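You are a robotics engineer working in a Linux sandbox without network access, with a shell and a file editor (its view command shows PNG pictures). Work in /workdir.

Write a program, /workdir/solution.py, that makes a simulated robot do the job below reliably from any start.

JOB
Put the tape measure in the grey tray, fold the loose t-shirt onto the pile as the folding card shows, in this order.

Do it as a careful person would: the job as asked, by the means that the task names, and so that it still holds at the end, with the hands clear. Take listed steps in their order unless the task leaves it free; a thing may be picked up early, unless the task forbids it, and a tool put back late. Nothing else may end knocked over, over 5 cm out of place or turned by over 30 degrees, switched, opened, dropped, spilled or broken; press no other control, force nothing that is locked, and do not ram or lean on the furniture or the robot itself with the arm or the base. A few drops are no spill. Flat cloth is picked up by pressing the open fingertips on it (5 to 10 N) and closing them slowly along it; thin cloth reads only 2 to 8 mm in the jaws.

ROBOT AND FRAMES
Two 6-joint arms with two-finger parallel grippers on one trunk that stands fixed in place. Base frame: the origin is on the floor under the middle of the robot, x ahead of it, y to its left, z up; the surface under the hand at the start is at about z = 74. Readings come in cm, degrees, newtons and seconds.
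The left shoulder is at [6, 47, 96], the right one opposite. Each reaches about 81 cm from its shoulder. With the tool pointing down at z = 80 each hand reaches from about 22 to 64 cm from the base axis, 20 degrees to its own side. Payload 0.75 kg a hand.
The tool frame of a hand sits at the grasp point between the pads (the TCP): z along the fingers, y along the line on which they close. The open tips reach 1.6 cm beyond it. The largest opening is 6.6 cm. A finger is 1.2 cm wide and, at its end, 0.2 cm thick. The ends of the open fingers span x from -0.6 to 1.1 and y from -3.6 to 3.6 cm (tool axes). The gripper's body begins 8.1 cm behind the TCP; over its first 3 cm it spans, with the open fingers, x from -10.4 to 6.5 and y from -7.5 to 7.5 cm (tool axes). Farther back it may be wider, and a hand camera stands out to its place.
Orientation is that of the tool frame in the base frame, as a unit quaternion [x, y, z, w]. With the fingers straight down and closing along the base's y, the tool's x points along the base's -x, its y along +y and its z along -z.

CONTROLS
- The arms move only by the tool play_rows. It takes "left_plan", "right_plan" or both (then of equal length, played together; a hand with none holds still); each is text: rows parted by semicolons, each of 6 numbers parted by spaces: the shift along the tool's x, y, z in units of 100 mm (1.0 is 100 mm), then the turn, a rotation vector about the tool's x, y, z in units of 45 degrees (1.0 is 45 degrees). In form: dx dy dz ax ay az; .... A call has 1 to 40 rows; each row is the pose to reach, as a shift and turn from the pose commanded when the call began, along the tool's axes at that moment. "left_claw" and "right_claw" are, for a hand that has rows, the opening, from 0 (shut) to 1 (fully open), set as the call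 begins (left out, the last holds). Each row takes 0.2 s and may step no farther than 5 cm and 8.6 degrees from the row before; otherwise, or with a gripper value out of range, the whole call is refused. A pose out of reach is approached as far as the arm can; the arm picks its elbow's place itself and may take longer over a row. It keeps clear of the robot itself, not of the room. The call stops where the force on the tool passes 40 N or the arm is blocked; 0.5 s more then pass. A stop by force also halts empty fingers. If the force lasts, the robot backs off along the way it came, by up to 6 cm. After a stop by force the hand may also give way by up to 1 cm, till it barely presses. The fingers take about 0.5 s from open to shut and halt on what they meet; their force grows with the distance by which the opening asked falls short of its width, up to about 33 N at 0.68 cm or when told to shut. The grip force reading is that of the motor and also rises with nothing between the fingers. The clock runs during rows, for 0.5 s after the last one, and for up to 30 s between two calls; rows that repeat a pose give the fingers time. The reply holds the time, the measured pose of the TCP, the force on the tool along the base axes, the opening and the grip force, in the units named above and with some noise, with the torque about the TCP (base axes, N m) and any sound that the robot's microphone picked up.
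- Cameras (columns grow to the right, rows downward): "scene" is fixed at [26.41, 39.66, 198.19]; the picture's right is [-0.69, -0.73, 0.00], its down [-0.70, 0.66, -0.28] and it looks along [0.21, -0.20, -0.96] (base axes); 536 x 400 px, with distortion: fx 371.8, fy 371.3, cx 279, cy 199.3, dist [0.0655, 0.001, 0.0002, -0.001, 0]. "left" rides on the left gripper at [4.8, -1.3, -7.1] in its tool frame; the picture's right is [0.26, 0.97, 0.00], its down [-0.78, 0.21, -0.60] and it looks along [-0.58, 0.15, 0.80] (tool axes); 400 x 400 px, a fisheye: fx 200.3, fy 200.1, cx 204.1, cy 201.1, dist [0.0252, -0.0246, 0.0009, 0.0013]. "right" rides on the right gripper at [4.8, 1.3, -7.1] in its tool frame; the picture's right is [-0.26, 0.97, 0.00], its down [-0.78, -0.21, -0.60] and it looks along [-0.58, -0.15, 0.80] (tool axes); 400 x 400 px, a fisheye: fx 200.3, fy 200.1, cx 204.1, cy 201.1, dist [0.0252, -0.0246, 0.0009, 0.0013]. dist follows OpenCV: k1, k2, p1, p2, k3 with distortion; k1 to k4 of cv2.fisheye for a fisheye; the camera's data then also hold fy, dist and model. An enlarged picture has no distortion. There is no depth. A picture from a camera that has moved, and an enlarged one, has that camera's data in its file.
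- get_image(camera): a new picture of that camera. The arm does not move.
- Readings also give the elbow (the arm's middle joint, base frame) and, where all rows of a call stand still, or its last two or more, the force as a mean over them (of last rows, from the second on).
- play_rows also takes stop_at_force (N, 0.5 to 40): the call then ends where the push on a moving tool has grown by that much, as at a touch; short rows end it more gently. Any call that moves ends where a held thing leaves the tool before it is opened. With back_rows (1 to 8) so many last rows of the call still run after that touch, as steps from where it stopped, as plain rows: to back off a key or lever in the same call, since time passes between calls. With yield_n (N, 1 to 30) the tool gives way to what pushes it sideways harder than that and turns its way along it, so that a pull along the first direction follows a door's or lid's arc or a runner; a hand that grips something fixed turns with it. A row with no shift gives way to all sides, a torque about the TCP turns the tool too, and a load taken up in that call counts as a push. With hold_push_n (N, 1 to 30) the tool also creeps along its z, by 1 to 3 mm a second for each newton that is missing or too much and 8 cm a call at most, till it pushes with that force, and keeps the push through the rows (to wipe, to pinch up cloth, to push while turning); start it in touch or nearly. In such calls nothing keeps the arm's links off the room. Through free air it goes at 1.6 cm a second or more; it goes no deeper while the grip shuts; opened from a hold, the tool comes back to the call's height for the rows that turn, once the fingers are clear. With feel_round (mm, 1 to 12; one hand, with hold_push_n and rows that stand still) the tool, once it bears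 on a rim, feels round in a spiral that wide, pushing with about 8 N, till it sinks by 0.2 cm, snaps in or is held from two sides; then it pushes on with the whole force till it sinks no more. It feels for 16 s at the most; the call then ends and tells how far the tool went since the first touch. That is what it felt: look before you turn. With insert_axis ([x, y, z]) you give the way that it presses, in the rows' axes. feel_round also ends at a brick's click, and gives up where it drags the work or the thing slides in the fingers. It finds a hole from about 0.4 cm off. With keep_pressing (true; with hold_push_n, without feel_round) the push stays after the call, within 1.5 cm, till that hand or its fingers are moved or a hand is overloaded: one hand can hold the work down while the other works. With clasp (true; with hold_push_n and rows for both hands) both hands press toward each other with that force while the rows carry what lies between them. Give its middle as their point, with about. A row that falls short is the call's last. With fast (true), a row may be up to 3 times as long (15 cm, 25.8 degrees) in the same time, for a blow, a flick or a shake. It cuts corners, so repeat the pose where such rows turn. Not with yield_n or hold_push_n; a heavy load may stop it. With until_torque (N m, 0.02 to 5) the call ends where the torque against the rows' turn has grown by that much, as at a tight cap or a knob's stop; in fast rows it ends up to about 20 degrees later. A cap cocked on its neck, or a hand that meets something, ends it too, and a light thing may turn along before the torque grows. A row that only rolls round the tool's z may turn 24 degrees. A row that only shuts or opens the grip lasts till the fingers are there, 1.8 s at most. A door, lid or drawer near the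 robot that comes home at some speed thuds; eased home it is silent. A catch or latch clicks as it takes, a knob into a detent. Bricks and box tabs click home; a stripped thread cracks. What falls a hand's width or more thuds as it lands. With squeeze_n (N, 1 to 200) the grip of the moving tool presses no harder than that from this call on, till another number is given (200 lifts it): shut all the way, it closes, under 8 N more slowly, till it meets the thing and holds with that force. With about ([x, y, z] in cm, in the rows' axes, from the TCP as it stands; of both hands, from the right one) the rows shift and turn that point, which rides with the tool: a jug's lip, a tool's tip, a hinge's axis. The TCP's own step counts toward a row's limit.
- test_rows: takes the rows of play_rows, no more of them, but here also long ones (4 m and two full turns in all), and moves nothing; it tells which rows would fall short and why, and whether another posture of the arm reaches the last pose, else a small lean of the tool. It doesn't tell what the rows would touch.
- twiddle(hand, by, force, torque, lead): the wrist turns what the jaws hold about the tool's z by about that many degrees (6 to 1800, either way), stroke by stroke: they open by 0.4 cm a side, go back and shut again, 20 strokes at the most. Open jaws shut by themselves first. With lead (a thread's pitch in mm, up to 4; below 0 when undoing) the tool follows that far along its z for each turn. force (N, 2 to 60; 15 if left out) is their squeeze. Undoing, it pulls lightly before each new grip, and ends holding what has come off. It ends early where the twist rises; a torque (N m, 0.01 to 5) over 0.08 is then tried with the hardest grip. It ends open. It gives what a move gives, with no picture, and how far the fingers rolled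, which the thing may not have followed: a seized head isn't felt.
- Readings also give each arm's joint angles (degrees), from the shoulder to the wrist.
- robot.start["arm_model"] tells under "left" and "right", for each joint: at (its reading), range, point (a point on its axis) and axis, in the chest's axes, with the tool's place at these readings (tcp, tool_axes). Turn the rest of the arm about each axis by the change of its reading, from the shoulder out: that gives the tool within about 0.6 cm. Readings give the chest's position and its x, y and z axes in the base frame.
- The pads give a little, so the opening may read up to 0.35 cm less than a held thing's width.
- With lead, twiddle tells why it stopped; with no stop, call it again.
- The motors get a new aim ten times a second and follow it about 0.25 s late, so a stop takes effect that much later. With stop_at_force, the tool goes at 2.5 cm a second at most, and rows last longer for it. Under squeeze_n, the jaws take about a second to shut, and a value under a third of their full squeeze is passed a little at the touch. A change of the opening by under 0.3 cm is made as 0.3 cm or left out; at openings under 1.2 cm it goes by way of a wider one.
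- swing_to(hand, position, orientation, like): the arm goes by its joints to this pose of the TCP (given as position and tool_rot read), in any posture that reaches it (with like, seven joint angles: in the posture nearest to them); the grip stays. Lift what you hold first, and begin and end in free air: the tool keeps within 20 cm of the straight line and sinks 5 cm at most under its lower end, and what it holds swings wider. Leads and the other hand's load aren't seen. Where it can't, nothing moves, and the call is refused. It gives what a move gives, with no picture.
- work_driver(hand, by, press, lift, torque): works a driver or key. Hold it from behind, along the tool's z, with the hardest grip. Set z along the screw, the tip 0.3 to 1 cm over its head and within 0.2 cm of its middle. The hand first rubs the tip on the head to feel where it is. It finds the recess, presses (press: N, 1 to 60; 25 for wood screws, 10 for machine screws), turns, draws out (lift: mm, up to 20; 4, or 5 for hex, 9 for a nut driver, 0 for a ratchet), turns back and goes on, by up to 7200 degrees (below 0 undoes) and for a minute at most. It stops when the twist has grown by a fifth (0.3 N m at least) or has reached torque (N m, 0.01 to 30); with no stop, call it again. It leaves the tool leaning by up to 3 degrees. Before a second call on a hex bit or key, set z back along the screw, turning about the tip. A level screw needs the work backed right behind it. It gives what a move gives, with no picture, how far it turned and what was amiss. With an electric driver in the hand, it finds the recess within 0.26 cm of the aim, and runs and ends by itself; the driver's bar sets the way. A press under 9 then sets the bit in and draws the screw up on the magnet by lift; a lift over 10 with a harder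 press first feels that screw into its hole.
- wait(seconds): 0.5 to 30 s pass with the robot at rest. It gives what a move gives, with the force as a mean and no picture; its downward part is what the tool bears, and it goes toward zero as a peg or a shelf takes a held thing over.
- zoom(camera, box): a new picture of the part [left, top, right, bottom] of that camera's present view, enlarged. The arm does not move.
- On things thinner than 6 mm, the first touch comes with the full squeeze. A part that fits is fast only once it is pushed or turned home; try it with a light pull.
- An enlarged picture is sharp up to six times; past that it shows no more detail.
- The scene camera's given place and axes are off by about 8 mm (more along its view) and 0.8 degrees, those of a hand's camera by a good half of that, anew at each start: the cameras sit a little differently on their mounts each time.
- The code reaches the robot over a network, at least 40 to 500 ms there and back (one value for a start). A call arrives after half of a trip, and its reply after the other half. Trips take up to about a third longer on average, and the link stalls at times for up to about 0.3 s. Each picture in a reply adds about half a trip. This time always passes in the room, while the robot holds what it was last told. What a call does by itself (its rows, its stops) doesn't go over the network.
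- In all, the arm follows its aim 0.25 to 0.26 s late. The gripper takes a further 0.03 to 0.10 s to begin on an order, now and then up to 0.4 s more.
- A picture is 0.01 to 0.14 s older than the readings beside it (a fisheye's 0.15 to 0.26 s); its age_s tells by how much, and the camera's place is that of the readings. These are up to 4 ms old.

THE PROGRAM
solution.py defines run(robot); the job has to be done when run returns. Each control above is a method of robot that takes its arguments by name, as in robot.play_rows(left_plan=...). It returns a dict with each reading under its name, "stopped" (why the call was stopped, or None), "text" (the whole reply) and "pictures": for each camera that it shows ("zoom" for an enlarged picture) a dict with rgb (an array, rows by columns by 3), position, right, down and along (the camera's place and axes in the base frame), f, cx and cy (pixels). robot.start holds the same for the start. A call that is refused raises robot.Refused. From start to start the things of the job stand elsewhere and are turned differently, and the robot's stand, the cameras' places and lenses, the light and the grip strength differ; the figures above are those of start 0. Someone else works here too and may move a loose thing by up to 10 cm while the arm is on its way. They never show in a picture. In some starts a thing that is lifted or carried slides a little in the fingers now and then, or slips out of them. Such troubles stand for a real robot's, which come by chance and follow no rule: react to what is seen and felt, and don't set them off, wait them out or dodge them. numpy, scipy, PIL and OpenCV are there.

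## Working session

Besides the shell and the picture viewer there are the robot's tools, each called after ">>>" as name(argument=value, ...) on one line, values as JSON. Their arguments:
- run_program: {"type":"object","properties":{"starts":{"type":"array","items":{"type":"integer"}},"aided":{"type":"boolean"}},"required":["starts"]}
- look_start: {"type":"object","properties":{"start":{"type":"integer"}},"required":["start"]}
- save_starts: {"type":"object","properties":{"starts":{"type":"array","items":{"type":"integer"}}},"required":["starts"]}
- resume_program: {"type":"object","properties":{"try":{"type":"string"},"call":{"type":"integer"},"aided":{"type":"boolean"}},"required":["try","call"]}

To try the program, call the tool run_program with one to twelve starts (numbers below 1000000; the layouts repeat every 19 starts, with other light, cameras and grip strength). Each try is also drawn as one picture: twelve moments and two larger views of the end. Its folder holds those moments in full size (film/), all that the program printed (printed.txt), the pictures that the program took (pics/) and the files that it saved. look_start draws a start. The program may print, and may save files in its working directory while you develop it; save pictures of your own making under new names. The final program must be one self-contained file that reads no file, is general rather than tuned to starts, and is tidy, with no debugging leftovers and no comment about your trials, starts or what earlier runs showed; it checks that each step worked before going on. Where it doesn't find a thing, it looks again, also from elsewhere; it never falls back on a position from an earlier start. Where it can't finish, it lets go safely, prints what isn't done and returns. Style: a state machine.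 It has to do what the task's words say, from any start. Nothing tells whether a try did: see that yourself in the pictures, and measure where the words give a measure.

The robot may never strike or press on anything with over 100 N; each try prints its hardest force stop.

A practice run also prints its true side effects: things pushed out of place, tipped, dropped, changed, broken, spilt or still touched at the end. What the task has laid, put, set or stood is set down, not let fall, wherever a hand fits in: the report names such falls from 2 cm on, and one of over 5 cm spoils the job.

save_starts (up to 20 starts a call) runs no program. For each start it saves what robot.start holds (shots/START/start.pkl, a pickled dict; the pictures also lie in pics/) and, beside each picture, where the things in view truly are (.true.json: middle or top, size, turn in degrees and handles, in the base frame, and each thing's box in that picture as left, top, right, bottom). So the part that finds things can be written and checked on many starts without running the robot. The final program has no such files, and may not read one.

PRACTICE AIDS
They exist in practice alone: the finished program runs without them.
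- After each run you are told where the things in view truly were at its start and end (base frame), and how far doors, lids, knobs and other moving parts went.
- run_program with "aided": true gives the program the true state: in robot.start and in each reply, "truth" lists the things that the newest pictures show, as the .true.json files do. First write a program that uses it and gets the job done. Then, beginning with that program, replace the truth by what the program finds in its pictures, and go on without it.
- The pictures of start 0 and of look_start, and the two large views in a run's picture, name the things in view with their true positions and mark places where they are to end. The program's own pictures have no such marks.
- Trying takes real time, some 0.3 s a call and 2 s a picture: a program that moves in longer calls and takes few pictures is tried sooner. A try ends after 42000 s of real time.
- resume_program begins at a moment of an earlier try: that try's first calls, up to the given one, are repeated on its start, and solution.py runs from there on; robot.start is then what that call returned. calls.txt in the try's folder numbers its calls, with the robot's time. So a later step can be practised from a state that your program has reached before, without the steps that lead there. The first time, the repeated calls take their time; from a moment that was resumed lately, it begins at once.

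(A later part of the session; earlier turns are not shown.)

```bash
cd /workdir; cat src/c_vision.py
```

```text
# ------------------------------------------------------------------ vision

def project(camera, points):
    """Pixel positions of points in a picture."""
    x, y, z = np.moveaxis((np.asarray(points, float) - camera["position"]) @ camera_axes(camera).T, -1, 0)
    k = camera.get("dist")
    if camera.get("model") == "fisheye":
        radius = np.hypot(x, y) + 1e-9
        angle = np.arctan2(radius, z)
        scale = angle * np.polyval([k[3], k[2], k[1], k[0], 1], angle ** 2) / radius
        u, v = x * scale, y * scale
    else:
        u, v = x / z, y / z
        if k is not None:
            r2 = u * u + v * v
            scale = np.polyval([k[4], k[1], k[0], 1], r2)
            u, v = (u * scale + 2 * k[2] * u * v + k[3] * (r2 + 2 * u * u),
                    v * scale + k[2] * (r2 + 2 * v * v) + 2 * k[3] * u * v)
    return np.stack([camera["cx"] + camera["f"] * u,
                     camera["cy"] + camera.get("fy", camera["f"]) * v], -1)


def remounted(camera, error):
    """The camera, shifted by error[:3] and turned by error[3:]."""
    rotation = Rotation.from_rotvec(error[3:], degrees=True)
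    axes = {axis: rotation.apply(camera[axis]) for axis in ("right", "down", "along")}
    return {**camera, **axes, "position": camera["position"] + error[:3]}


def camera_axes(camera):
    return np.array([camera[axis] for axis in ("right", "down", "along")], float)


def colours(rgb):
    """Blueness, yellowness and brightness of each pixel."""
    red, green, blue = np.moveaxis(cv2.GaussianBlur(rgb.astype(np.float32), (0, 0), 0.7), 2, 0)
    total = red + green + blue
    return ((blue - red) / (total + 30), (np.minimum(red, 1.3 * green) - blue) / (total + 30),
            total / 3)


def disc(radius):
    return cv2.getStructuringElement(cv2.MORPH_ELLIPSE, (2 * radius + 1,) * 2).astype(bool)


class Plan:
    """A picture laid out as seen from straight above, true for things at height z."""

    CORNER, SIZE, PER_CM = vec(14, -52), (72, 128), 4

    def __init__(self, picture, z):
        cells = np.stack(np.meshgrid(*(np.arange(n * self.PER_CM) for n in self.SIZE), indexing="ij"), -1)
        self.places = self.CORNER + cells / self.PER_CM
        points = np.dstack([self.places, np.full(cells.shape[:2], z)])
        pixels, rays = project(picture, points), points - picture["position"]
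        rows, columns = picture["rgb"].shape[:2]
        seen = ((pixels > 1) & (pixels < (columns - 2, rows - 2))).all(2)
        seen &= rays @ picture["along"] > 0.45 * np.linalg.norm(rays, axis=2)
        self.rgb = cv2.remap(picture["rgb"], pixels.astype(np.float32), None, cv2.INTER_LINEAR)
        blue, yellow, light = colours(self.rgb)
        table_light = np.percentile(light[seen], 70) if seen.any() else 0
        self.yellow = seen & (yellow > 0.17)
        self.cloth = ndimage.binary_opening(seen & (blue > 0.1), disc(1))
        self.grey = seen & (light < 0.62 * table_light) & ~self.cloth & ~self.yellow
        self.hidden = ~seen | ndimage.binary_opening(self.grey & (light < 0.4 * table_light), disc(3))

    def mask(self, polygon):
        corners = np.round((polygon - self.CORNER)[:, ::-1] * self.PER_CM).astype(np.int32)
        return cv2.fillPoly(np.zeros(self.cloth.shape, np.uint8), [corners], 1) > 0

    def patches(self, mask, least, most):
        """The filled connected parts of a mask with an area in that range, largest first."""
        labels, count = ndimage.label(ndimage.binary_fill_holes(mask))
        areas = np.bincount(labels.ravel())[1:] / self.PER_CM ** 2
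        return [labels == 1 + i for i in np.argsort(-areas) if least < areas[i] < most]

    def edge(self, patch, unknown=False):
        """The points of a patch's outline that are in plain view."""
        rim = ndimage.binary_dilation(patch) & ~ndimage.binary_erosion(patch)
        return self.places[rim & ~ndimage.binary_dilation(self.hidden | unknown, disc(3))][::3]

    def box(self, patch):
        """The smallest rectangle round a patch: frame (along its length), length, width."""
        centre, (a, b), angle = cv2.minAreaRect(self.places[patch].astype(np.float32))
        return Frame(centre, angle if a >= b else angle + 90), max(a, b), min(a, b)


def find_tape(picture):
    plan = Plan(picture, TABLE + TAPE_HEIGHT / 2)
    for patch in plan.patches(ndimage.binary_opening(plan.yellow, disc(1)), 7, 36):
        hull = cv2.convexHull(plan.places[patch].astype(np.float32))[:, 0]
        patch = ndimage.binary_opening(plan.mask(hull), disc(6))
        if patch.any():
            frame, length, width = plan.box(patch)
            if width > 0.72 * TAPE_WIDTH and length < 1.5 * TAPE_WIDTH:
                return frame.origin
    return None


def find_tray(picture):
    plan = Plan(picture, TABLE + TRAY_HEIGHT / 2)
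    for patch in plan.patches(ndimage.binary_closing(plan.grey, disc(1)), 70, 170):
        patch = ndimage.binary_opening(patch, disc(4))
        if patch.any():
            frame, length, width = plan.box(patch)
            if abs(vec(length, width) - TRAY_SIZE - 0.8).max() < 2.0:
                return frame
    return None


def whole_shirt():
    return SHIRT_HALF + mirrored(SHIRT_HALF)


def shirt_edge(plan, shirt, within):
    """The edge points of cloth near the outline of the spread shirt."""
    points = plan.edge(sum(plan.patches(plan.cloth, 20, 3000), np.zeros(plan.cloth.shape)) > 0)
    return points[distance_to_outline(points, shirt.polygon(whole_shirt())) < within]


def find_spread_shirt(picture):
    """The frame of the spread shirt: at the middle of the hem, heading for the collar."""
    plan = Plan(picture, FLAT_CLOTH)
    cloth = sum(plan.patches(plan.cloth, 150, 3000), np.zeros(plan.cloth.shape)) > 0
    votes = np.where(cloth, 1, np.where(plan.hidden, 0, -1)).astype(np.float32)
    votes = np.pad(votes[::plan.PER_CM, ::plan.PER_CM], 32)
    best = None
    for heading in range(-180, 180, 10):
        frame = Frame(vec(32, 32, 0) - toward(heading) * SHIRT_LENGTH / 2, heading)
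        corners = np.round(frame.polygon(whole_shirt())[:, ::-1]).astype(np.int32)
        inside = cv2.fillPoly(np.zeros((65, 65), np.uint8), [corners], 1) > 0
        pattern = 2.0 * inside - ndimage.binary_dilation(inside, disc(3))
        scores = cv2.matchTemplate(votes, pattern.astype(np.float32), cv2.TM_CCORR)
        cell = np.unravel_index(scores.argmax(), scores.shape)
        if best is None or scores.max() > best[0]:
            best = scores.max(), Frame(frame.origin[:2] - 32 + cell + plan.CORNER, heading)
    points = shirt_edge(plan, best[1], 4)
    if len(points) < 200:
        return None
    frame, _, misfit = fit_outline(points, whole_shirt, best[1])
    return frame if misfit < 3.0 else None


def find_block(picture, height, least, most, leave_out=(), near=None):
    """A squarish patch of cloth that high: its frame, (length, width) and edge points."""
    plan = Plan(picture, TABLE + height / 2)
    others = sum((plan.mask(polygon) for polygon in leave_out), np.zeros(plan.cloth.shape)) > 0
    others = ndimage.binary_dilation(others, disc(3))
    solid = ndimage.binary_opening(ndimage.binary_fill_holes(plan.cloth) & ~others, disc(3))
    patches = plan.patches(solid, least, most)
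    if near is not None:
        patches.sort(key=lambda patch: np.linalg.norm(plan.places[patch].mean(0) - near[:2]))
    if not patches:
        return None
    frame, length, width = plan.box(patches[0])
    points = plan.edge(patches[0], others)
    if len(points) < 0.55 * (length + width) * 2 * plan.PER_CM * 2 / 3:
        return None
    frame, size, _ = fit_outline(points, rectangle, frame, (length, width))
    return frame, size, points


def area(x0, x1, y0, y1):
    """Points spread over a part of the table."""
    return np.array([(x, y, TABLE + 1) for x in np.linspace(x0, x1, 9) for y in np.linspace(y0, y1, 9)])


def around(point, reach):
    return area(point[0] - reach, point[0] + reach, point[1] - reach, point[1] + reach)


class Eye:
    """The cameras, and keeping the arms out of the scene camera's way."""

    # Resting places, as (outward heading, distance) from each shoulder.
    RESTS = [(-50, 32), (0, 27), (25, 27), (50, 27), (75, 27), (20, 46), (35, 44)]

    def __init__(self, arms):
        self.arms = arms
        self.camera = arms.robot.start["pictures"]["scene"]
        self.place = np.array(self.camera["position"], float)
        self.latest = self.camera
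        self.mount_error = {name: np.zeros(6) for name in ("scene",) + HANDS}

    def shot(self, hand):
        """A picture of a hand's camera and the arm's reading beside it."""
        return self.arms.call("get_image", camera=hand)["pictures"][hand], self.arms.reading(hand)

    def placed(self, name, picture, reading=None):
        """The picture with its camera's true place and axes."""
        error = self.mount_error[name]
        if name == "scene":
            return remounted(picture, error)
        (tip, tool, q), position = reading, np.asarray(picture["position"])
        shift, rotation = self.arms.error(name, q)
        place = tip + shift + rotation.apply(position - tip + tool.apply(error[:3]))
        rotation = rotation * Rotation.from_rotvec(tool.apply(error[3:]), degrees=True)
        return remounted(picture, np.r_[place - position, rotation.as_rotvec(degrees=True)])

    def from_hand(self, hand):
        self.arms.stay([hand])
        return self.placed(hand, *self.shot(hand))

    def zoom(self, points):
        pixels = project(self.placed("scene", self.camera), points)
        size = self.camera["rgb"].shape[1::-1]
        box = np.clip([pixels.min(0) - 4, pixels.max(0) + 4], 0, size).astype(int)
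        self.latest = self.arms.call("zoom", camera="scene", box=box.ravel().tolist())["pictures"]["zoom"]
        return self.placed("scene", self.latest)

    def rest(self, hand, points, choice=0):
        """The resting pose that hides least of the points (or the next best one)."""
        ranking = []
        for heading, distance in self.RESTS:
            heading *= SIDE[hand]
            pose = self.arms.shoulder[hand] + toward(heading) * distance, pointing(heading)
            q = self.arms.angles(hand, *pose)
            covered = np.clip(1 - self.arms.sight_gap(hand, q, self.place, points) / 3, 0, 2).sum()
            ranking.append((covered + abs(q - self.arms.joints(hand))[:3].sum() / 200, pose))
        return sorted(ranking, key=lambda entry: entry[0])[choice][1]

    def step_aside(self, points, hands=HANDS, choice=0):
        goals = {h: self.rest(h, points, choice) for h in hands}
        goals = {h: pose for h, pose in goals.items() if np.linalg.norm(pose[0] - self.arms.tip(h)) > 3}
        if goals:
            self.arms.travel(goals)

    def find(self, what, finder, points):
        """What finder makes of a clear view of the points; tries other and wider views too."""
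        for choice in range(3):
            self.step_aside(points, choice=choice)
            middle = points.mean(0)
            found = finder(self.zoom(middle + (points - middle) * (1.1 + 0.3 * choice)))
            if found is not None:
                return found
        raise GiveUp(f"{what} was not found")

    def calibrate(self, shirt, shots):
        """Fit the errors of the arms and the cameras so that all shots show one and the same shirt.

        A shot is (camera's name, picture, arm's reading). Returns the worst shot's misfit.
        """
        likely = np.r_[3, 3, 3, [0.8] * 6, [0.9, 0.4, 0.5, 3, 1.3, 3, 0.5, 0.5, 0.25, *[0.4] * 6] * 2]

        def adopt(x):
            self.mount_error["scene"] = x[3:9]
            for h, part in zip(HANDS, x[9:].reshape(2, -1)):
                self.arms.joint_error[h], self.arms.offset[h], self.mount_error[h] = np.split(part, [6, 9])
            return Frame(shirt.origin[:2] + x[:2], shirt.heading + x[2])

        def rays(shot, frame, within):
            picture = self.placed(*shot)
            points = shirt_edge(Plan(picture, FLAT_CLOTH), frame, within)
            offsets = np.c_[points, np.full(len(points), FLAT_CLOTH)] - picture["position"]
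            offsets = offsets[-offsets[:, 2] > 0.4 * np.linalg.norm(offsets, axis=1)]
            return offsets[::1 + len(offsets) // 150] @ camera_axes(picture).T

        def misses(x):
            outline, result = adopt(x).polygon(whole_shirt()), []
            for shot, own_rays in zip(shots, all_rays):
                picture = self.placed(*shot)
                place, ways = picture["position"], own_rays @ camera_axes(picture)
                points = place[:2] + ways[:, :2] / ways[:, 2:] * (FLAT_CLOTH - place[2])
                result.append(distance_to_outline(points, outline))
            return result

        x = np.zeros(len(likely))
        for within, scale in ((7, 2.0), (3, 0.7), (1.5, 0.25)):
            frame = adopt(x)
            all_rays = [rays(shot, frame, within) for shot in shots]
            x = least_squares(lambda x: np.r_[soften(np.concatenate(misses(x)), scale), x / likely],
                              x, x_scale=likely, max_nfev=8).x
        return max(np.median(miss) if len(miss) > 30 else np.inf for miss in misses(x))
```

```bash
cd /workdir; cat src/d_job.py src/e_run.py
```

```text
# --------------------------------------------------------------------- job

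class Job:
    """The state machine: each state does one step and returns the next state."""

    # The hands' poses over the shirt's middle for calibrating: ahead, aside, heading, slope, roll.
    VIEWS = [(-10, 12, 0, 0, 0), (-4, 14, -120, 0, 0), (-3, 12, -90, 45, -90), (-3, 12, -80, 45, 90)]
    # The right hand's places and headings for looking at the tape measure and the tray.
    SURVEYS = [((40, -22, 107), 0), ((38, -14, 104), 40), ((44, -30, 104), -15)]

    STRIP = 13.5, 18.8  # the strip's width at the hem and at the shoulders
    HEM_PINCH = (6.6, 5.5, 5, 8)
    CORNER_PINCH = (4.5, 3.0, 4, 40)
    LANDING = (20.5, 30.0)
    HEM_SHORT = 0.0
    HEM_SPREAD = 1.0
    PACKET_PINCH = (5.0, 3.2, 12, 2.5)
    TOUCH_DOWN, END_TILT = -2.5, 26
    PILE_X = 43
    PACKET_X = 34
    LEAN = 28
    PACE = 3.0

    def __init__(self, robot):
        self.arms = Arms(robot)
        self.eye = Eye(self.arms)
        self.tries = {}
        self.tape = self.tray = self.pile = self.home = None
        self.shirt = None
        self.strip_size = *self.STRIP, SHIRT_LENGTH - 1.5

    def run(self):
        state = self.calibrate
        while state is not None:
            self.tries[state.__name__] = self.tries.get(state.__name__, 0) + 1
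            if self.tries[state.__name__] > 5:
                raise GiveUp(f"{state.__name__} keeps failing")
            state = self.enter(state)

    def enter(self, state):
        return state()

    def note(self, *args):
        pass

    # ---- handling cloth

    def holding(self, hands=HANDS, least=0.07):
        return all(least < self.arms.opening(h) < 2.0 for h in hands)

    def hover(self, poses, opening, clearance=0.8):
        """Bring the open hands down from above to just short of their poses."""
        arms = self.arms
        arms.travel({h: (tip + UP * 7, tool) for h, (tip, tool) in poses.items()}, opening=opening)
        for height, step in ((clearance + 1.5, 3.0), (clearance, 1.0)):
            arms.play({h: [(tip + UP * height, tool)] for h, (tip, tool) in poses.items()}, step=step)

    def press(self, hands, **push):
        """Press the fingertips down; a jolt may end that early, so it is tried twice."""
        return self.arms.stay(hands, 6, **push) or self.arms.stay(hands, 6, **push)

    def astride(self, hand, edge, inward, opening, bite, tilt, roll=90, lean=0):
        """A pose with one fingertip bite inside the cloth's edge and the other outside, lower by tilt."""
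        tip = edge + toward(inward) * (bite - opening / 2) + UP * np.sin(np.radians(tilt)) * opening / 2
        return self.arms.level(hand, tip, inward, tilt, roll, lean)

    def pinch(self, poses, openings, least):
        """Press the open fingertips on the cloth and close them along it; a hand that gets too little tries again."""
        arms = self.arms
        for attempt in range(3):
            self.hover(poses, [openings[h] for h in poses])
            push = dict(hold_push_n=7, insert_axis=arms.downward(poses))
            if self.press(poses, **push):
                self.note("pressed")
                arms.stay(poses, opening=0, **push) or arms.stay(poses, opening=0)
            self.note("closed")
            poses = {h: pose for h, pose in poses.items() if not self.holding([h], least)}
            if not poses:
                return True
            arms.stay(poses, opening=[openings[h] for h in poses])
            arms.shift({h: UP * 8 for h in poses}, step=3.0)
        return False

    def scoop(self, edges, headings, rolls, slope=45, opening=3.0, depth=3.0):
        """Slide one finger of each hand so deep under an edge, along its heading, and close."""
        arms, starts, ends = self.arms, {}, {}
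        for h, edge in edges.items():
            tool = pointing(headings[h], slope, rolls[h])
            finger = tool.apply([0, opening / 2 + 0.1, 0])
            middle = edge + finger * np.sign(finger[2])
            ends[h], tool = arms.reaching(h, middle + toward(headings[h]) * depth, tool)
            starts[h] = middle - toward(headings[h]) * 1.8, tool
        self.hover(starts, opening, 0.4)
        return (self.press(edges, hold_push_n=5)
                and arms.play({h: [(at(end, arms.tip(h)[2]), arms.rotation(h))] for h, end in ends.items()},
                              step=1.0, hold_push_n=5)
                and arms.stay(edges, opening=0) and self.holding())

    def let_go(self, outward, opening=1.8, distance=4.5, rise=2.0):
        """Open a little, draw the fingers out along those headings and lift the hands."""
        arms = self.arms
        arms.stay(outward, opening=opening)
        arms.move({h: [(arms.tip(h) + toward(heading) * distance + UP * height, arms.rotation(h))
                       for height in (rise, 9)] for h, heading in outward.items()}, step=3.0)

    def put_back(self, poses, state):
        """Take what the hands hold back to where they gripped it, and let it go."""
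        self.arms.move({h: [(tip + UP * 0.8, tool)] for h, (tip, tool) in poses.items()}, step=2.0)
        self.arms.stay(poses, opening=4.0)
        self.arms.shift({h: UP * 8 for h in poses}, step=3.0)
        return state

    def slide(self, start, goal, spots, height, push, opening=5.0, detour=0.0):
        """Press on spots of a thing that lies in the frame start and slide it to goal; returns where it got."""
        arms, pivot = self.arms, np.mean(list(spots.values()), 0)
        swing = wrap(goal.heading - start.heading)
        shares = np.linspace(0, 1, 4 + int(abs(swing) / 10))
        frames = []
        for u in shares:
            middle = start.point(*pivot) * (1 - u) + goal.point(*pivot) * u + detour * np.sin(np.pi * u)
            heading = start.heading + swing * u
            frames.append(Frame(middle - Frame(UP, heading).point(*pivot), heading))
        ways = {}
        for h, spot in spots.items():
            reaches = np.array([frame.point(*spot) - arms.shoulder[h] for frame in frames])
            strain = np.clip(np.linalg.norm(reaches[:, :2], axis=1) - 56, 0.01, None)
            across = heading_of(reaches.T) + 90 - swing * shares
            closing = np.average(across, weights=strain) + swing * shares
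            ways[h] = [arms.level(h, frame.point(*spot, height), c) for frame, c in zip(frames, closing)]
        self.hover({h: way[0] for h, way in ways.items()}, opening)
        if self.press(spots, hold_push_n=push):
            arms.play({h: [(at(tip, arms.tip(h)[2]), tool) for tip, tool in way[1:]] for h, way in ways.items()},
                      step=1.7, swing=6, hold_push_n=push)
        self.note("slid")
        reached = min(frames, key=lambda frame: sum(np.linalg.norm(frame.point(*spot) - at(arms.tip(h), TABLE))
                                                    for h, spot in spots.items()))
        arms.shift({h: UP * 8 for h in spots}, step=3.0)
        return reached

    def rolling(self, tips, headings, slope, motion):
        """For each hand, the roll to grip with and the sense that turns the cloth over toward motion."""
        senses = {h: np.sign(toward(headings[h]) @ toward(motion + 90)) for h in HANDS}
        return {h: self.arms.first_roll(h, tips[h], headings[h], slope, senses[h]) for h in HANDS}, senses

    def carry(self, ways, step=3.0, exactly=False):
        """Take both hands through their poses; a second move makes up for the joints' lag."""
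        arms = self.arms
        ways = {h: arms.unwound(h, [arms.reaching(h, *pose) for pose in ways[h]]) for h in HANDS}
        arms.play(ways, step=step, swing=12, fast=True)
        if exactly:
            arms.play({h: way[-1:] for h, way in ways.items()}, step=1.5)

    def pile_outline(self):
        return self.pile.polygon(rectangle(PILE_LENGTH + 2, PILE_WIDTH + 1.5))

    # ---- getting ready

    def calibrate(self):
        """Look at the spread shirt with every camera, to learn how cameras and arms are off."""
        self.see_spread_shirt()
        shots = [("scene", self.eye.latest, None)]
        middle = self.shirt.point(SHIRT_LENGTH / 2, 0, 14)
        for ahead, aside, heading, slope, roll in self.VIEWS:
            self.arms.travel({h: (middle + vec(ahead, side * aside, 0), pointing(side * heading, slope, side * roll))
                              for h, side in SIDE.items()})
            self.arms.stay(HANDS)
            shots += [(h, *self.eye.shot(h)) for h in HANDS]
        misfit = self.eye.calibrate(self.shirt, shots)
        self.note("calibrated", misfit)
        return self.take_tape if misfit < 0.45 else self.calibrate

    # ---- the tape measure

    def see_tape_and_tray(self):
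        tape = tray = None
        for tip, heading in self.SURVEYS:
            self.arms.travel({"right": (vec(*tip), pointing(heading))}, opening=OPEN)
            picture = self.eye.from_hand("right")
            tape, tray = find_tape(picture) if tape is None else tape, tray or find_tray(picture)
            if tape is not None and tray:
                break
        corner = area(22, 66, -46, 2)
        self.tape = self.eye.find("the tape measure", find_tape, corner) if tape is None else tape
        self.tray = tray or self.eye.find("the tray", find_tray, corner)

    def take_tape(self):
        arms = self.arms
        self.see_tape_and_tray()
        if (abs(self.tray.local(self.tape)) < (vec(*TRAY_SIZE) - TAPE_WIDTH) / 2 + 0.4).all():
            return self.spread_face_down
        tool = pointing(wrap(2 * (heading_of(self.tray.origin - self.tape) - 40)) / 2 + 40)
        self.hover({"right": arms.reaching("right", self.tape + UP * 2, tool)}, OPEN)
        near = find_tape(self.eye.from_hand("right"))
        self.note("near", near, self.tape)
        if near is None or np.linalg.norm(near - self.tape) > 1.5:
            return self.back_off(self.take_tape)
        arms.move({"right": [(near + UP * 0.6, tool)]}, step=0.8, stop_at_force=12)
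        if arms.tip("right")[2] > TABLE + 1.5:
            return self.back_off(self.take_tape)
        arms.stay(["right"], opening=0)
        if not self.has_tape():
            return self.back_off(self.take_tape)
        return self.put_tape

    def has_tape(self):
        return abs(self.arms.opening("right") - TAPE_WIDTH) < 0.6

    def back_off(self, state):
        self.arms.stay(["right"], opening=OPEN)
        self.arms.shift({"right": UP * 9})
        return state

    def put_tape(self):
        """Carry the tape just above the tray's rim and set it down inside."""
        arms = self.arms
        grip, tool = arms.tip("right"), arms.rotation("right")
        heading = heading_of(tool.apply([-1, 0, 0]))
        turned = pointing(heading + wrap(2 * (self.tray.heading + 90 - heading)) / 2)
        carry, floor = grip[2] + TRAY_HEIGHT + 1.3, grip[2] + TRAY_FLOOR
        arms.move({"right": [(at(grip, carry), tool)]}, step=1.5)
        arms.move({"right": [(at(grip, carry), tool), (at(self.tray.origin, carry), turned)]}, step=2.5)
        self.note("carried")
        if not self.has_tape():
            return self.back_off(self.take_tape)
        arms.move({"right": [(at(self.tray.origin, carry - 0.9), turned)]}, step=1.0)
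        arms.move({"right": [(at(self.tray.origin, floor), turned)]}, step=0.8, stop_at_force=10)
        self.note("lowered", floor)
        if arms.tip("right")[2] > floor + 1.0 and self.has_tape():
            arms.move({"right": [(at(self.tray.origin, carry), turned), (at(grip, carry), tool)]}, step=2.5)
            arms.move({"right": [(grip, tool)]}, step=1.0)
        arms.stay(["right"], opening=TAPE_WIDTH + 1.0)
        arms.shift({"right": UP * 9})
        return self.take_tape

    # ---- the shirt

    def see_spread_shirt(self):
        def finder(picture):
            shirt = find_spread_shirt(picture)
            pile = shirt and find_block(picture, PILE_HEIGHT, 300, 700, [shirt.polygon(whole_shirt())])
            return pile and (shirt, Frame(pile[0].origin, wrap(4 * pile[0].heading) / 4))

        self.shirt, self.pile = self.eye.find("the shirt or the pile", finder, area(22, 74, -18, 62))

    def tray_edge(self):
        return self.tray.polygon(rectangle(*TRAY_SIZE))[:, 1].max()

    def lane(self):
        """Where the shirt's middle goes when it lies crosswise between the tray and the pile."""
        pile = self.pile.polygon(rectangle(PILE_LENGTH, PILE_WIDTH))[:, 1].min()
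        return min(max(6.6, self.tray_edge() + 28), pile - 25)

    def spread_face_down(self):
        """Lift the shirt by the line of its first side fold and lay it face down, crosswise."""
        arms = self.arms
        self.see_spread_shirt()
        shirt, at_hem, at_top = self.shirt, self.STRIP[0] / 2 + 2.3, self.STRIP[1] / 2 - 0.1
        opening, bite, tilt, yaw = self.HEM_PINCH
        poses = {"left": arms.level("left", shirt.point(shoulder_line(at_top) - 1.8, at_top), shirt.heading + 90),
                 "right": self.astride("right", shirt.point(0, at_hem), shirt.heading + yaw, opening, bite, tilt, -90)}
        if not self.pinch(poses, {"left": 4.0, "right": opening}, 0.205):
            return self.put_back(poses, self.spread_face_down)
        self.note("pinched")
        left, right = arms.tip("left"), arms.tip("right")
        arms.shift({"left": UP * 4, "right": UP * 7 + toward(shirt.heading) * 5}, step=3.0)
        self.note("raised")
        if not self.holding():
            return self.put_back(poses, self.spread_face_down)
        span, y = np.linalg.norm(left - right), self.lane()

        def carry(*stations, step):
            self.carry({h: [(at(place + toward(heading) * SIDE[h] * span / 2, TABLE + height),
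                             pointing(heading) if h == "left" else pointing(heading, slope, -90))
                            for place, height, heading, slope in stations] for h in HANDS}, step)

        near, touch = self.LANDING
        carry(((left + right) / 2 + vec(-3, -4, 0), 17, shirt.heading + 6, 20), (vec(38, y + 4, 0), 33, 40, 30),
              (vec(28, y, 0), 39, 78, 35), (vec(near, y, 0), 39, 90, 35), step=4.5)
        self.note("hanging")
        carry(*[(vec(x, y, 0), height, 90, 35) for x, height in
                ((near + 0.5, touch + 1), (31, touch - 0.5), (41, 22), (55, 10), (59, 4.5), (63, 2.5))], step=3.2)
        self.note("laid")
        self.let_go({"left": 60, "right": -90}, 2.0, 3.0, 3.0)
        self.shirt = Frame(vec(58, y - 21.5), 92)
        return self.fold_near_side

    def see_cloth(self, height, shape, sizes):
        """Fit an outline to the shirt near where it was left: sizes, misfit, edge points."""
        def finder(picture):
            found = find_block(picture, height, 250, 2000, [self.pile_outline()], corners.mean(0))
            return found and found[2]

        corners = self.shirt.polygon(shape(*sizes))
        (x0, y0), (x1, y1) = corners.min(0) - 4, corners.max(0) + 4
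        points = self.eye.find("the shirt", finder, area(x0, x1, y0, y1))
        self.shirt, sizes, misfit = fit_outline(points, shape, self.shirt, sizes)
        self.note("seen", self.shirt.origin, self.shirt.heading, sizes, misfit)
        return sizes, misfit, completed(self.shirt.local(points), np.array(shape(*sizes)))

    def fold_near_side(self):
        arms = self.arms
        far, misfit, edge = self.see_cloth(1.2, lambda *far: SHIRT_HALF + mirrored(folded_half(*far)), vec(*self.STRIP) / 2)
        shirt = self.shirt

        def corner(outward):
            reach = edge @ outward
            return edge[reach > reach.max() - 0.3].mean(0)

        opening, bite, tilt, slant = self.CORNER_PINCH
        headings, slants = {"left": shirt.heading - 158, "right": shirt.heading}, {"left": 0, "right": slant}
        edges = {"left": shirt.point(*corner((0.25, 0.97)) + (1.5, -2.4)),
                 "right": shirt.point(*corner((-0.7, 0.7)) + (0, -0.4))}
        rolls, senses = self.rolling(edges, headings, 40, shirt.heading - 90)
        poses = {"left": self.astride("left", edges["left"], headings["left"], opening, 2.4, 2, rolls["left"]),
                 "right": self.astride("right", edges["right"], shirt.heading - slant, opening, bite, tilt, rolls["right"])}
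        if not self.pinch(poses, dict.fromkeys(HANDS, opening), 0.15):
            return self.put_back(poses, self.fold_near_side)
        grips = {h: shirt.local(poses[h][0]) for h in HANDS}
        self.note("pinched", grips)
        inward, slack = {"left": 0.5, "right": 3.0}, {"left": 3.2, "right": 1.9}
        self.carry({h: [(shirt.point(*grips[h] - (0, inward[h] * share), height),
                         pointing(headings[h], slope, rolls[h] + senses[h] * slants[h]))
                        for share, height, slope in ((0.35, 3.5, 15), (1, 5, 40))] for h in HANDS}, step=2.0)
        self.note("raised")
        if not self.holding():
            return self.put_back(poses, self.fold_near_side)
        ways = {h: [] for h in HANDS}
        for h in HANDS:
            s, t = grips[h]
            width, beyond = (np.interp(s, (0, SHIRT_LENGTH), ends) for ends in (self.STRIP, far))
            crease = np.clip(width - beyond, width / 2 - 1.2, width / 2 + 1.2) + slack[h]
            radius = t - crease
            for u in np.arange(2, 9) / 8:
                height = max(0.75 * radius * np.sin(np.pi * u), 5.0 - 2.6 * u)
                reach = min(crease + radius * np.cos(np.pi * u), t - inward[h])
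                heading = headings[h] + u * wrap(shirt.heading + 90 + 90 * SIDE[h] - headings[h])
                ways[h].append((shirt.point(s, reach, height),
                                pointing(heading, 40, rolls[h] + senses[h] * (slants[h] + (172 - slants[h]) * u))))
        self.carry(ways)
        self.note("folded")
        self.let_go({"left": shirt.heading, "right": shirt.heading + 180})
        return self.swing_strip

    def see_strip(self):
        def shape(at_hem, at_top, length):
            half = [(s * length / SHIRT_LENGTH, t) for s, t in folded_half(at_hem / 2, at_top / 2)]
            return half + mirrored(half)

        self.strip_size, misfit, edge = self.see_cloth(2.0, shape, self.strip_size)
        return edge

    def swing_strip(self):
        """Turn the strip so that it lies between the hands with the collar nearest."""
        self.see_strip()
        goal = Frame(vec(64.3, -0.5), 180)
        if abs(wrap(self.shirt.heading - goal.heading)) < 12 and abs(self.shirt.origin - goal.origin).max() < 2.0:
            return self.fold_hem
        detour = vec(0, self.lane() - 3.6, 0)
        self.shirt = self.slide(self.shirt, goal, {"left": (29, -4.5), "right": (10, 3.5)}, 0.8, 4, detour=detour)
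        return self.swing_strip

    def fold_hem(self):
        arms = self.arms
        edge, strip = self.see_strip(), self.shirt
        sides = {h: -SIDE[h] * crossing(edge, (3.5, 0), -90 * SIDE[h]) for h in HANDS}
        edges = {h: strip.point(3.5, sides[h]) for h in HANDS}
        headings = {h: strip.heading - 180 - 70 * SIDE[h] for h in HANDS}
        rolls, senses = self.rolling(edges, headings, 45, strip.heading)
        gripped = self.scoop(edges, headings, rolls)
        self.note("scooped", sides)
        held = {h: strip.local(arms.tip(h)) + (0, -SIDE[h] * self.HEM_SPREAD) for h in HANDS}
        if gripped:
            arms.move({h: [(strip.point(*held[h], 4), arms.rotation(h))] for h in HANDS}, step=2.0)
        if not self.holding():
            arms.move({h: [(strip.point(*held[h], 2), arms.rotation(h))] for h in HANDS}, step=2.0)
            self.let_go({h: headings[h] + 180 for h in HANDS}, 3.0)
            return self.fold_hem
        length, ways = self.strip_size[2], {h: [] for h in HANDS}
        for h, (s, t) in held.items():
            way = length - self.HEM_SHORT - 2 * s
            for share, height, slope, roll in ((.13, 7.5, 48, 25), (.3, 13, 56, 55), (.5, 16, 60, 90), (.72, 14.5, 58, 120),
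                                               (.89, 9.5, 52, 152), (1, 4.2, 48, 178)):
                heading = strip.heading - 180 + SIDE[h] * (-70 - 40 * share)
                ways[h].append((strip.point(s + way * share, t, height), pointing(heading, slope, rolls[h] + senses[h] * roll)))
        self.carry(ways, exactly=True)
        self.note("folded")
        self.let_go({h: strip.heading - 110 * SIDE[h] for h in HANDS})
        self.shirt = Frame(strip.point(length - 10.4, 0), strip.heading)
        return self.shift_packet

    def see_pile(self, height=PILE_HEIGHT, leave_out=()):
        """Look for the pile near where it was left; returns its size."""
        near = self.pile.origin
        frame, size, points = self.eye.find(
            "the pile", lambda picture: find_block(picture, height, 300, 900, leave_out, near), around(near, 19))
        heading = self.pile.heading + wrap(4 * (frame.heading - self.pile.heading)) / 4
        self.pile, size, misfit = fit_outline(points, folded_shirt, Frame(frame.origin, heading), (21.5, 19))
        self.note("pile", self.pile.origin, self.pile.heading, size, misfit)
        return size

    def see_packet(self):
        return self.see_cloth(3.0, folded_shirt, (20.5, 18.5))

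    def shift_packet(self):
        """Slide the folded shirt off the table's edge, so that the hands fit round its collar end."""
        self.see_packet()
        goal = Frame(vec(self.PACKET_X, max(self.tray_edge() + 13, -7.5)), 180)
        if abs(wrap(self.shirt.heading - goal.heading)) < 10 and abs(self.shirt.origin - goal.origin).max() < 2.0:
            return self.fetch_pile
        self.shirt = self.slide(self.shirt, goal, {"right": (-4, 0)}, 1.2, 5, OPEN)
        return self.shift_packet

    def fetch_pile(self):
        """Slide the pile next to the folded shirt, where both hands reach it."""
        packet = self.shirt.polygon(folded_shirt(21.5, 19.5))
        self.see_pile(leave_out=[packet])
        self.home = self.home or self.pile
        goal = Frame(vec(self.PILE_X, packet[:, 1].max() + 15), -15)
        if abs(self.pile.origin - goal.origin).max() < 2.0 and abs(self.pile.heading - goal.heading) < 10:
            return self.stack
        self.pile = self.slide(self.pile, goal, {"left": (1, 0)}, PILE_HEIGHT, 9, OPEN)
        return self.fetch_pile

    def stack(self):
        """Lift the folded shirt by its fold and draw it onto the pile, turned over."""
        arms, pile = self.arms, self.pile
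        size, misfit, edge = self.see_packet()
        packet, target = self.shirt, Frame(pile.origin, pile.heading + 180)
        opening, bite, tilt, inset = self.PACKET_PINCH
        sides = [crossing(edge, (3 - size[0] / 2, 0), heading) for heading in (90, -90)]
        packet, aside = Frame(packet.point(0, (sides[0] - sides[1]) / 2), packet.heading), np.mean(sides) - inset
        end = -np.mean([crossing(edge, (0, side * aside), 180) for side in (-1, 1)])

        def pose(hand, frame, s, height, slope):
            return arms.level(hand, frame.point(s, -SIDE[hand] * aside, height), frame.heading, slope,
                              -90 * SIDE[hand], -self.LEAN)

        def carry(*stations, step, exactly=False):
            self.carry({h: [pose(h, *station) for station in stations] for h in HANDS}, step, exactly)

        poses = {h: self.astride(h, packet.point(end, -SIDE[h] * aside), packet.heading, opening, bite, tilt,
                                 -90 * SIDE[h], -self.LEAN) for h in HANDS}
        if not self.pinch(poses, dict.fromkeys(HANDS, opening), 0.25):
            return self.put_back(poses, self.stack)
        self.note("pinched", end, aside)
        carry((packet, end + 2.5, 4, tilt), (packet, end + 5, 8, tilt / 3), step=2.6)
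        self.note("raised")
        if not self.holding():
            return self.put_back(poses, self.stack)
        hang, first, last = PILE_HEIGHT + size[0] + 0.5, self.TOUCH_DOWN - size[0] / 2, size[0] / 2 - 1.2
        rise = (packet, end + 9, 16, 0), (packet, end + 10, hang + 3, 0)
        lay = [(target, first + (last - first) * u, hang + (PILE_HEIGHT + 2.2 - hang) * w, -self.END_TILT * w)
               for u, w in ((0.03, 0.02), (.35, .17), (.65, .42), (.88, .75), (1, 1))]
        if self.PACE > 3:
            carry(*rise, (target, first, hang + 2.5, 0), *lay, step=self.PACE, exactly=True)
        else:
            carry(*rise, (target, first, hang + 2.5, 0), step=self.PACE)
            self.note("over")
            carry(*lay, step=2.6, exactly=True)
        self.note("laid")
        self.let_go(dict.fromkeys(HANDS, target.heading), 3.0, 3.0, 1.8)
        return self.return_pile

    def return_pile(self):
        self.see_pile(PILE_HEIGHT + 3.5)
        way, swing = self.pile.local(self.home.origin), wrap(self.home.heading - self.pile.heading)
        if np.linalg.norm(way) < 2.5 and abs(swing) < 15:
            return None
        self.push_pile(way, swing)
        return self.return_pile

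    def push_pile(self, way, swing):
        """Push the pile by the foot of one side, with open fingers, as far along way as that side allows."""
        arms, start = self.arms, self.pile
        slant = heading_of(way) - swing / 2
        normal = 90 * round(slant / 90)
        depth, breadth = np.roll(vec(PILE_LENGTH, PILE_WIDTH) / 2, round(normal / 90))
        slant, length = np.clip(slant - normal, -28, 28), max(np.linalg.norm(way), abs(swing) / 8)
        offset = -(PILE_DRAG ** 2 * np.radians(swing) / length / np.cos(np.radians(slant))
                   + depth * np.tan(np.radians(slant)))
        spot = Frame(vec(PILE_OFFSET, 0), normal).point(-depth - 0.8, np.clip(offset, 5 - breadth, breadth - 5))
        way = toward(start.heading + normal + slant + swing / 2) * length

        def pose(share, back=0.0, height=1.2):
            frame = Frame(start.origin + way * share, start.heading + swing * share)
            tip = frame.point(*spot[:2], height) - toward(frame.heading + normal) * back
            tool = pointing(frame.heading + normal, 15, roll)
            return arms.reaching("left", tip, tool, tool.apply([0, 1, 0]))

        roll = 0
        if abs(arms.angles("left", *pose(0.5))[5]) > 130:
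            roll = 180

        self.hover({"left": pose(0, 3.2)}, OPEN, 0.0)
        arms.play({"left": [pose(share) for share in np.linspace(0, 1, 5)]}, step=1.7)
        self.note("pushed")
        arms.play({"left": [pose(1, 3), pose(1, 4, 12)]}, step=3.0)
        self.pile = Frame(start.origin + way, start.heading + swing)

def run(robot):
    Job(robot).run()
```

```bash
cd /workdir; cat dev/hooks.py dev/v_19.py dev/build.sh dev/smoke.sh dev/final.py dev/ed.py; cat dev/top.py; cat dev/lg.sh
```

```text
# ---- development hooks
import os, pickle, time, traceback
np.set_printoptions(precision=1, suppress=True, linewidth=200)
START = int(os.getcwd().split('start')[-1].split('_')[0])
LOG = open('log.txt', 'a')
def log(*a): print(*a, file=LOG, flush=True)
def short(x):
    if isinstance(x, dict): return '{' + ' '.join(f'{k[0]}:{short(v)}' for k, v in x.items()) + '}'
    if isinstance(x, (float, np.floating)): return f'{x:.1f}'
    return str(x)
class DevArms(Arms):
    n = 0; truth = None
    def call(self, name, **k):
        r = super().call(name, **k); self.n += 1
        if r.get('truth') and name in ('zoom', 'get_image'): self.truth = r['truth']
        extra = [l for l in r['text'].split('\n') if l and not l.startswith(('left_', 'right_', 'clock', 'chest', 'left joints', 'right joints', 'head pan', 'stops so far'))] if name in ('play_rows', 'swing_to') else []
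        if r.get('stopped') or extra or name == 'swing_to': log(f'  ! #{self.n} {name}', (r.get("stopped") or ' | '.join(extra))[:150], *([f"{h[0]} {self.tip(h)} F{np.round(r[h + '_contact_force']).astype(int)} w{self.opening(h)}" for h in HANDS] if r.get('stopped') else []))
        return r
class DevEye(Eye):
    k = 0; tag = ''
    def zoom(self, points):
        p = super().zoom(points); self.k += 1; name = f'v{self.k:02d}_{self.tag}'
        cv2.imwrite(name + '.png', p['rgb'][:, :, ::-1])
        pickle.dump(dict(pic=p, truth=self.arms.truth, tips={h: self.arms.tip(h) for h in HANDS}, rots={h: self.arms.rotation(h).as_quat() for h in HANDS}, error=self.mount_error['scene']), open(name + '.pkl', 'wb'))
        return p
class DevJob(Job):
    SNAP = (); RESUME = RESUME_AT = None
    def __init__(self, robot):
        S = self.RESUME and pickle.load(open(self.RESUME, 'rb'))
        if S:
            class R:
                Refused = robot.Refused; start = {**S['start'], **S['state'], **{k: v for k, v in robot.start.items() if k != 'pictures'}}
                def __getattr__(s, k, r=robot): return getattr(r, k)
            robot = R()
        self.first = robot.start
        super().__init__(robot); self.arms = DevArms(robot); self.eye = DevEye(self.arms); self.t0 = time.time()
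        if S:
            self.arms.joint_error, self.arms.offset, self.eye.mount_error, self.strip_size, self.arms.n = S['joint_error'], S['offset'], S['mount_error'], S['strip_size'], S['n']
            for k, f in S['frames'].items(): setattr(self, k, f and Frame(*f))
            self.calibrate = getattr(self, self.RESUME_AT or S['name'])
    def enter(self, state):
        self.name = self.eye.tag = state.__name__
        log(f'== {self.name} #{self.arms.n} t={self.arms.state["clock"]} real={time.time() - self.t0:.0f}')
        a, e = self.arms, self.eye
        frames = {k: getattr(self, k) and (getattr(self, k).origin, getattr(self, k).heading) for k in ('tray', 'pile', 'home', 'shirt')}
        pickle.dump(dict(name=self.name, frames=frames, strip_size=self.strip_size, joint_error=a.joint_error, offset=a.offset, mount_error=e.mount_error, start=self.first, state={k: v for k, v in a.state.items() if k != 'pictures'}, n=a.n), open(f's{a.n:03d}_{self.name}.pkl', 'wb'))
        nxt = state()
        if self.name == 'calibrate': log('  joints', short(self.arms.joint_error))
        return nxt
    def true(self, name):
        T = [t for t in self.arms.truth or [] if t['name'] == name]
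        return ' '.join(' '.join(f'{k}={v}' for k, v in t.items() if k in ('centre', 'yaw', 'corners', 'top_z', 'neck', 'lies_open') and not (k == 'yaw' and 'tape' in name)) for t in T).replace(', ', ',')
    def overhead(self, tag):
        a = self.arms; self.eye.step_aside(around(self.pile.origin, 12), ['right'])
        tool = pointing(0, -40); a.travel({'left': (at(self.pile.origin, 112) - tool.apply([4.8, -1.3, -8.7]), tool)}, opening=OPEN); a.stay(['left'])
        r = a.call('get_image', camera='left'); p = self.eye.placed('left', r['pictures']['left'], a.reading('left'))
        pickle.dump(dict(pic=p, truth=r.get('truth'), pile=(self.pile.origin, self.pile.heading)), open(f'v99_{tag}.pkl', 'wb'))
    def see_tape_and_tray(self):
        super().see_tape_and_tray(); log('  tape', self.tape[:2], self.true('tape measure'), 'tray', self.tray.origin[:2], round(self.tray.heading), self.true('grey tray'))
    def see_spread_shirt(self):
        super().see_spread_shirt(); log('  shirt', self.shirt.origin[:2], short(self.shirt.heading), 'pile', self.pile.origin[:2], self.true('folded blue t-shirt'), 'lane', self.tray and short(self.lane()))
    def note(self, tag, *args):
        a = self.arms
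        if tag == 'seen': return log('  seen', *map(short, args), '|', self.true('blue t-shirt'))
        if tag == 'pile': return log('  pile', *map(short, args), '|', self.true('folded blue t-shirt'), '|', self.true('blue t-shirt') if self.name == 'return_pile' else '')
        log(f'  #{a.n} {tag}', *map(short, args), *[f"| {h[0]} {a.tip(h)} F{np.round(a.state[h + '_contact_force']).astype(int)} w{a.opening(h)}" for h in HANDS])
        if (tag not in ('near', 'calibrated', 'carried', 'lowered', 'pressed', 'slack')) if self.SNAP == 'all' else (self.name, tag) in self.SNAP:
            self.eye.tag = self.name + '-' + tag; m = (a.tip('left') + a.tip('right')) / 2; r = 12 + np.linalg.norm(a.tip('left') - a.tip('right')) / 2
            self.eye.zoom(np.vstack([around(m, r), around(m, r * .7) + UP * (m[2] - TABLE + 3)])); self.eye.tag = self.name
def run(robot):
    job = make(robot)
    try: job.run()
    except Exception: log(traceback.format_exc()[-900:])
    log('end', job.arms.state['clock'], round(time.time() - job.t0))
#      STRIP  HEM_SPREAD HEM_SHORT PACKET_PINCH(open,bite,tilt,inset) PACE
P, Q = (5.0, 3.2, 12, 2.5), (6.0, 3.2, 18, 3.2)
V = {31: ((12, 18.8), 1.0, 0.0, P, 4.5), 32: ((13.5, 18.8), 1.0, 0.0, P, 4.5), 33: ((15, 18.3), 0.5, 0.0, P, 4.5), 34: ((10.5, 19.2), 1.0, 0.0, P, 4.5),
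     35: ((12, 18.8), 0.5, 1.0, Q, 3.0), 36: ((13.5, 18.8), 0.5, 1.0, Q, 3.0), 37: ((15, 18.3), 1.0, 1.0, Q, 6), 38: ((10.5, 19.2), 0.5, 1.0, Q, 3.0),
     39: ((12, 18.8), 1.5, 0.5, (4.0, 2.5, 15, 2.0), 3.0), 40: ((13.5, 18.8), 1.5, 0.5, (5.0, 3.2, 12, 4.0), 6), 41: ((13.5, 17.8), 0.0, 1.5, P, 3.0), 42: ((12, 18.0), 1.0, 1.5, (5.0, 2.6, 20, 2.5), 4.5)}
class J(DevJob):
    SNAP = [('stack', t) for t in ('over', 'laid')]
    STRIP, HEM_SPREAD, HEM_SHORT, PACKET_PINCH, PACE = V.get(START, V[31])
    def enter(self, state):
        if self.tries[state.__name__] > (4 if state.__name__ in ('take_tape',) else 3): raise GiveUp('dev limit')
        if state.__name__ == 'return_pile' and self.tries['return_pile'] == 1: self.overhead('stacked')
        return super().enter(state)
def make(robot): return J(robot)
#!/bin/bash
# build.sh [extra files...] : without arguments the final program
cd /workdir
if [ $# = 0 ]; then cat src/a_base.py src/b_arms.py src/c_vision.py src/d_job.py src/e_run.py > solution.py
else cat src/a_base.py src/b_arms.py src/c_vision.py src/d_job.py dev/hooks.py "$@" > solution.py; fi
#!/bin/bash
# smoke.sh variant : dry run, then leave the variant built
cd /workdir; dev/build.sh $1 dev/smoke.py; python3 dev/fake.py ${2:-31} 2>&1 | tail -${3:-8}; grep -A14 Traceback /tmp/fake/runs_start${2:-31}/log.txt | tail -8; tail -2 /tmp/fake/runs_start${2:-31}/log.txt | cut -c1-200; dev/build.sh $1
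"""final.py run [name] [starts] -> /tmp/m.png: overhead views of the stack in the true pile's frame, with its outline and 1.5 cm round it"""
import sys,glob,pickle,os
exec(''.join(open(f'/workdir/src/{f}.py').read() for f in('a_base','b_arms','c_vision')))
run=sys.argv[1]; name=sys.argv[2] if len(sys.argv)>2 else 'stacked'; k=int(os.environ.get('K',13)); cols=int(os.environ.get('C',4)); ims=[]
dirs=[d for r in run.split(',') for d in sorted(glob.glob(f'runs/{r}_*'),key=lambda d:int(d.split('start')[1].split('_')[0])) if len(sys.argv)<4 or d.split('start')[1].split('_')[0] in sys.argv[3:]]
for d in dirs:
    try: D=pickle.load(open(f'{d}/v99_{name}.pkl','rb'))
    except FileNotFoundError: continue
    T=D['truth'] or []; P=sorted([t for t in T if t['name']=='folded blue t-shirt'],key=lambda t:-t['centre'][2]); S=[t for t in T if t['name']=='blue t-shirt']
    if P: F=Frame(P[0]['centre'],P[0]['yaw']+90); src='true'
    else: F=Frame(*D['pile']); F=Frame(F.point(1.2,0),F.heading); src='seen'
    s,t=np.meshgrid(np.arange(16,-16,-1/k),np.arange(16,-16,-1/k),indexing='ij')
    pts=F.origin+np.dstack([s,t])@F.axes+UP*5.3
    im=cv2.remap(D['pic']['rgb'],project(D['pic'],pts).astype(np.float32),None,cv2.INTER_CUBIC)[:,:,::-1].copy()
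    for m,c in((0,(0,0,255)),(1.5,(0,200,255))):
        cv2.rectangle(im,(int((16-9.45-m)*k),int((16-11.45-m)*k)),(int((16+9.45+m)*k),int((16+11.45+m)*k)),c,1)
    txt=f"{d[5:8]} {d.split('start')[1][:6]} {src}"
    if S: txt+=f" top {S[0]['top_z']} neck {F.local(S[0]['neck']).round(1)}"
    cv2.putText(im,txt,(3,12),0,.42,(0,0,0)); ims.append(im)
while len(ims)%cols: ims.append(np.zeros_like(ims[0]))
cv2.imwrite('/tmp/m.png',np.vstack([np.hstack(ims[i:i+cols]) for i in range(0,len(ims),cols)]))
A,B,C,D=[f'/workdir/src/{n}.py' for n in('a_base','b_arms','c_vision','d_job')]
def sub(f,a,b):
    s=open(f).read(); assert s.count(a)==1,(f,a,s.count(a)); open(f,'w').write(s.replace(a,b))
def between(f,a,b,new):
    s=open(f).read(); assert s.count(a)==1,(a,s.count(a)); i=s.index(a); j=s.index(b,i) if b else len(s); open(f,'w').write(s[:i]+new+s[j:])
"""top.py run pattern[,pattern..] [x0 x1 y0 y1 z ppc] [starts] -> /tmp/m.png: top views, one row per pattern"""
import sys,glob,pickle,re,os
exec(''.join(open(f'/workdir/src/{f}.py').read() for f in('a_base','b_arms','c_vision')))
def top(p,x0,x1,y0,y1,z,k):
    X,Y=np.meshgrid(np.arange(x1,x0,-1/k),np.arange(y1,y0,-1/k),indexing='ij')
    px=project(p,np.dstack([X,Y,np.full(X.shape,z)])); im=cv2.remap(p['rgb'],px.astype(np.float32),None,cv2.INTER_LINEAR)[:,:,::-1].copy()
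    for x in range(int(np.ceil(x0/10))*10,int(x1)+1,10):
        for y in range(int(np.ceil(y0/10))*10,int(y1)+1,10): cv2.drawMarker(im,(int((y1-y)*k),int((x1-x)*k)),(0,0,200),0,4)
    return im
if __name__=='__main__':
    run,pats=sys.argv[1],sys.argv[2].split(','); x0,x1,y0,y1,z,k=map(float,sys.argv[3:9]); cols=int(os.environ.get('C',0))
    dirs=[f'runs/{run}_start{n}' for n in sys.argv[9:]] or sorted(glob.glob(f'runs/{run}_start*'),key=lambda d:int(d.split('start')[1].split('_')[0])); ims=[]
    for pat in pats:
        name,_,idx=pat.partition(':')
        for d in dirs:
            g=sorted(glob.glob(f'{d}/v*_{name}.pkl'))
            try: D=pickle.load(open(g[int(idx or 0)],'rb'))
            except IndexError:
                if not cols: ims.append(np.zeros((len(np.arange(x1,x0,-1/k)),len(np.arange(y1,y0,-1/k)),3),np.uint8))
                continue
            im=top(D['pic'],x0,x1,y0,y1,z,k); t=[t for t in D['truth'] or [] if t['name']=='blue t-shirt']
            cv2.putText(im,f"{d.split('start')[1]} {name[-12:]} {t[0]['top_z'] if t else ''}",(3,12),0,.45,(0,0,0)); ims.append(im)
    cols=cols or len(dirs)
    while len(ims)%cols: ims.append(np.zeros_like(ims[0]))
    cv2.imwrite('/tmp/m.png',np.vstack([np.hstack(ims[i:i+cols]) for i in range(0,len(ims),cols)]))
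#!/bin/bash
# lg.sh run from to starts... : compact log part
r=$1; a=$2; b=$3; shift 3
for n in "$@"; do echo "-- $n"; sed -n "/== $a/,/== $b/p" runs/${r}_start$n*/log.txt | grep -v '^==' | sed -E 's/centre=[^ ]* //g; s/corners=[^ ]* //; s/lies_open=[^ ]* //; s/ +/ /g; s/; the commanded pose.*one//; s/\(the readings[^)]*\)//' | cut -c1-${W:-150}; done
```

```bash
cd /workdir; python3 dev/final.py 019; ls runs/019_start40
```

```text
calls.txt
film
film.png
log.txt
pics
printed.txt
s000_calibrate.pkl
s018_take_tape.pkl
s028_put_tape.pkl
s034_take_tape.pkl
s037_spread_face_down.pkl
s049_fold_near_side.pkl
s060_swing_strip.pkl
s068_swing_strip.pkl
s070_fold_hem.pkl
s082_shift_packet.pkl
s090_shift_packet.pkl
s092_fetch_pile.pkl
s100_fetch_pile.pkl
s102_stack.pkl
s118_return_pile.pkl
s125_return_pile.pkl
solution.py
v01_calibrate.pkl
v01_calibrate.png
v02_spread_face_down.pkl
v02_spread_face_down.png
v03_fold_near_side.pkl
v03_fold_near_side.png
v04_swing_strip.pkl
v04_swing_strip.png
v05_swing_strip.pkl
v05_swing_strip.png
v06_fold_hem.pkl
v06_fold_hem.png
v07_shift_packet.pkl
v07_shift_packet.png
v08_shift_packet.pkl
v08_shift_packet.png
v09_fetch_pile.pkl
v09_fetch_pile.png
v10_fetch_pile.pkl
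v10_fetch_pile.png
v11_stack.pkl
v11_stack.png
v12_stack-laid.pkl
v12_stack-laid.png
v13_return_pile.pkl
v13_return_pile.png
v14_return_pile.pkl
v14_return_pile.png
v99_stacked.pkl
```

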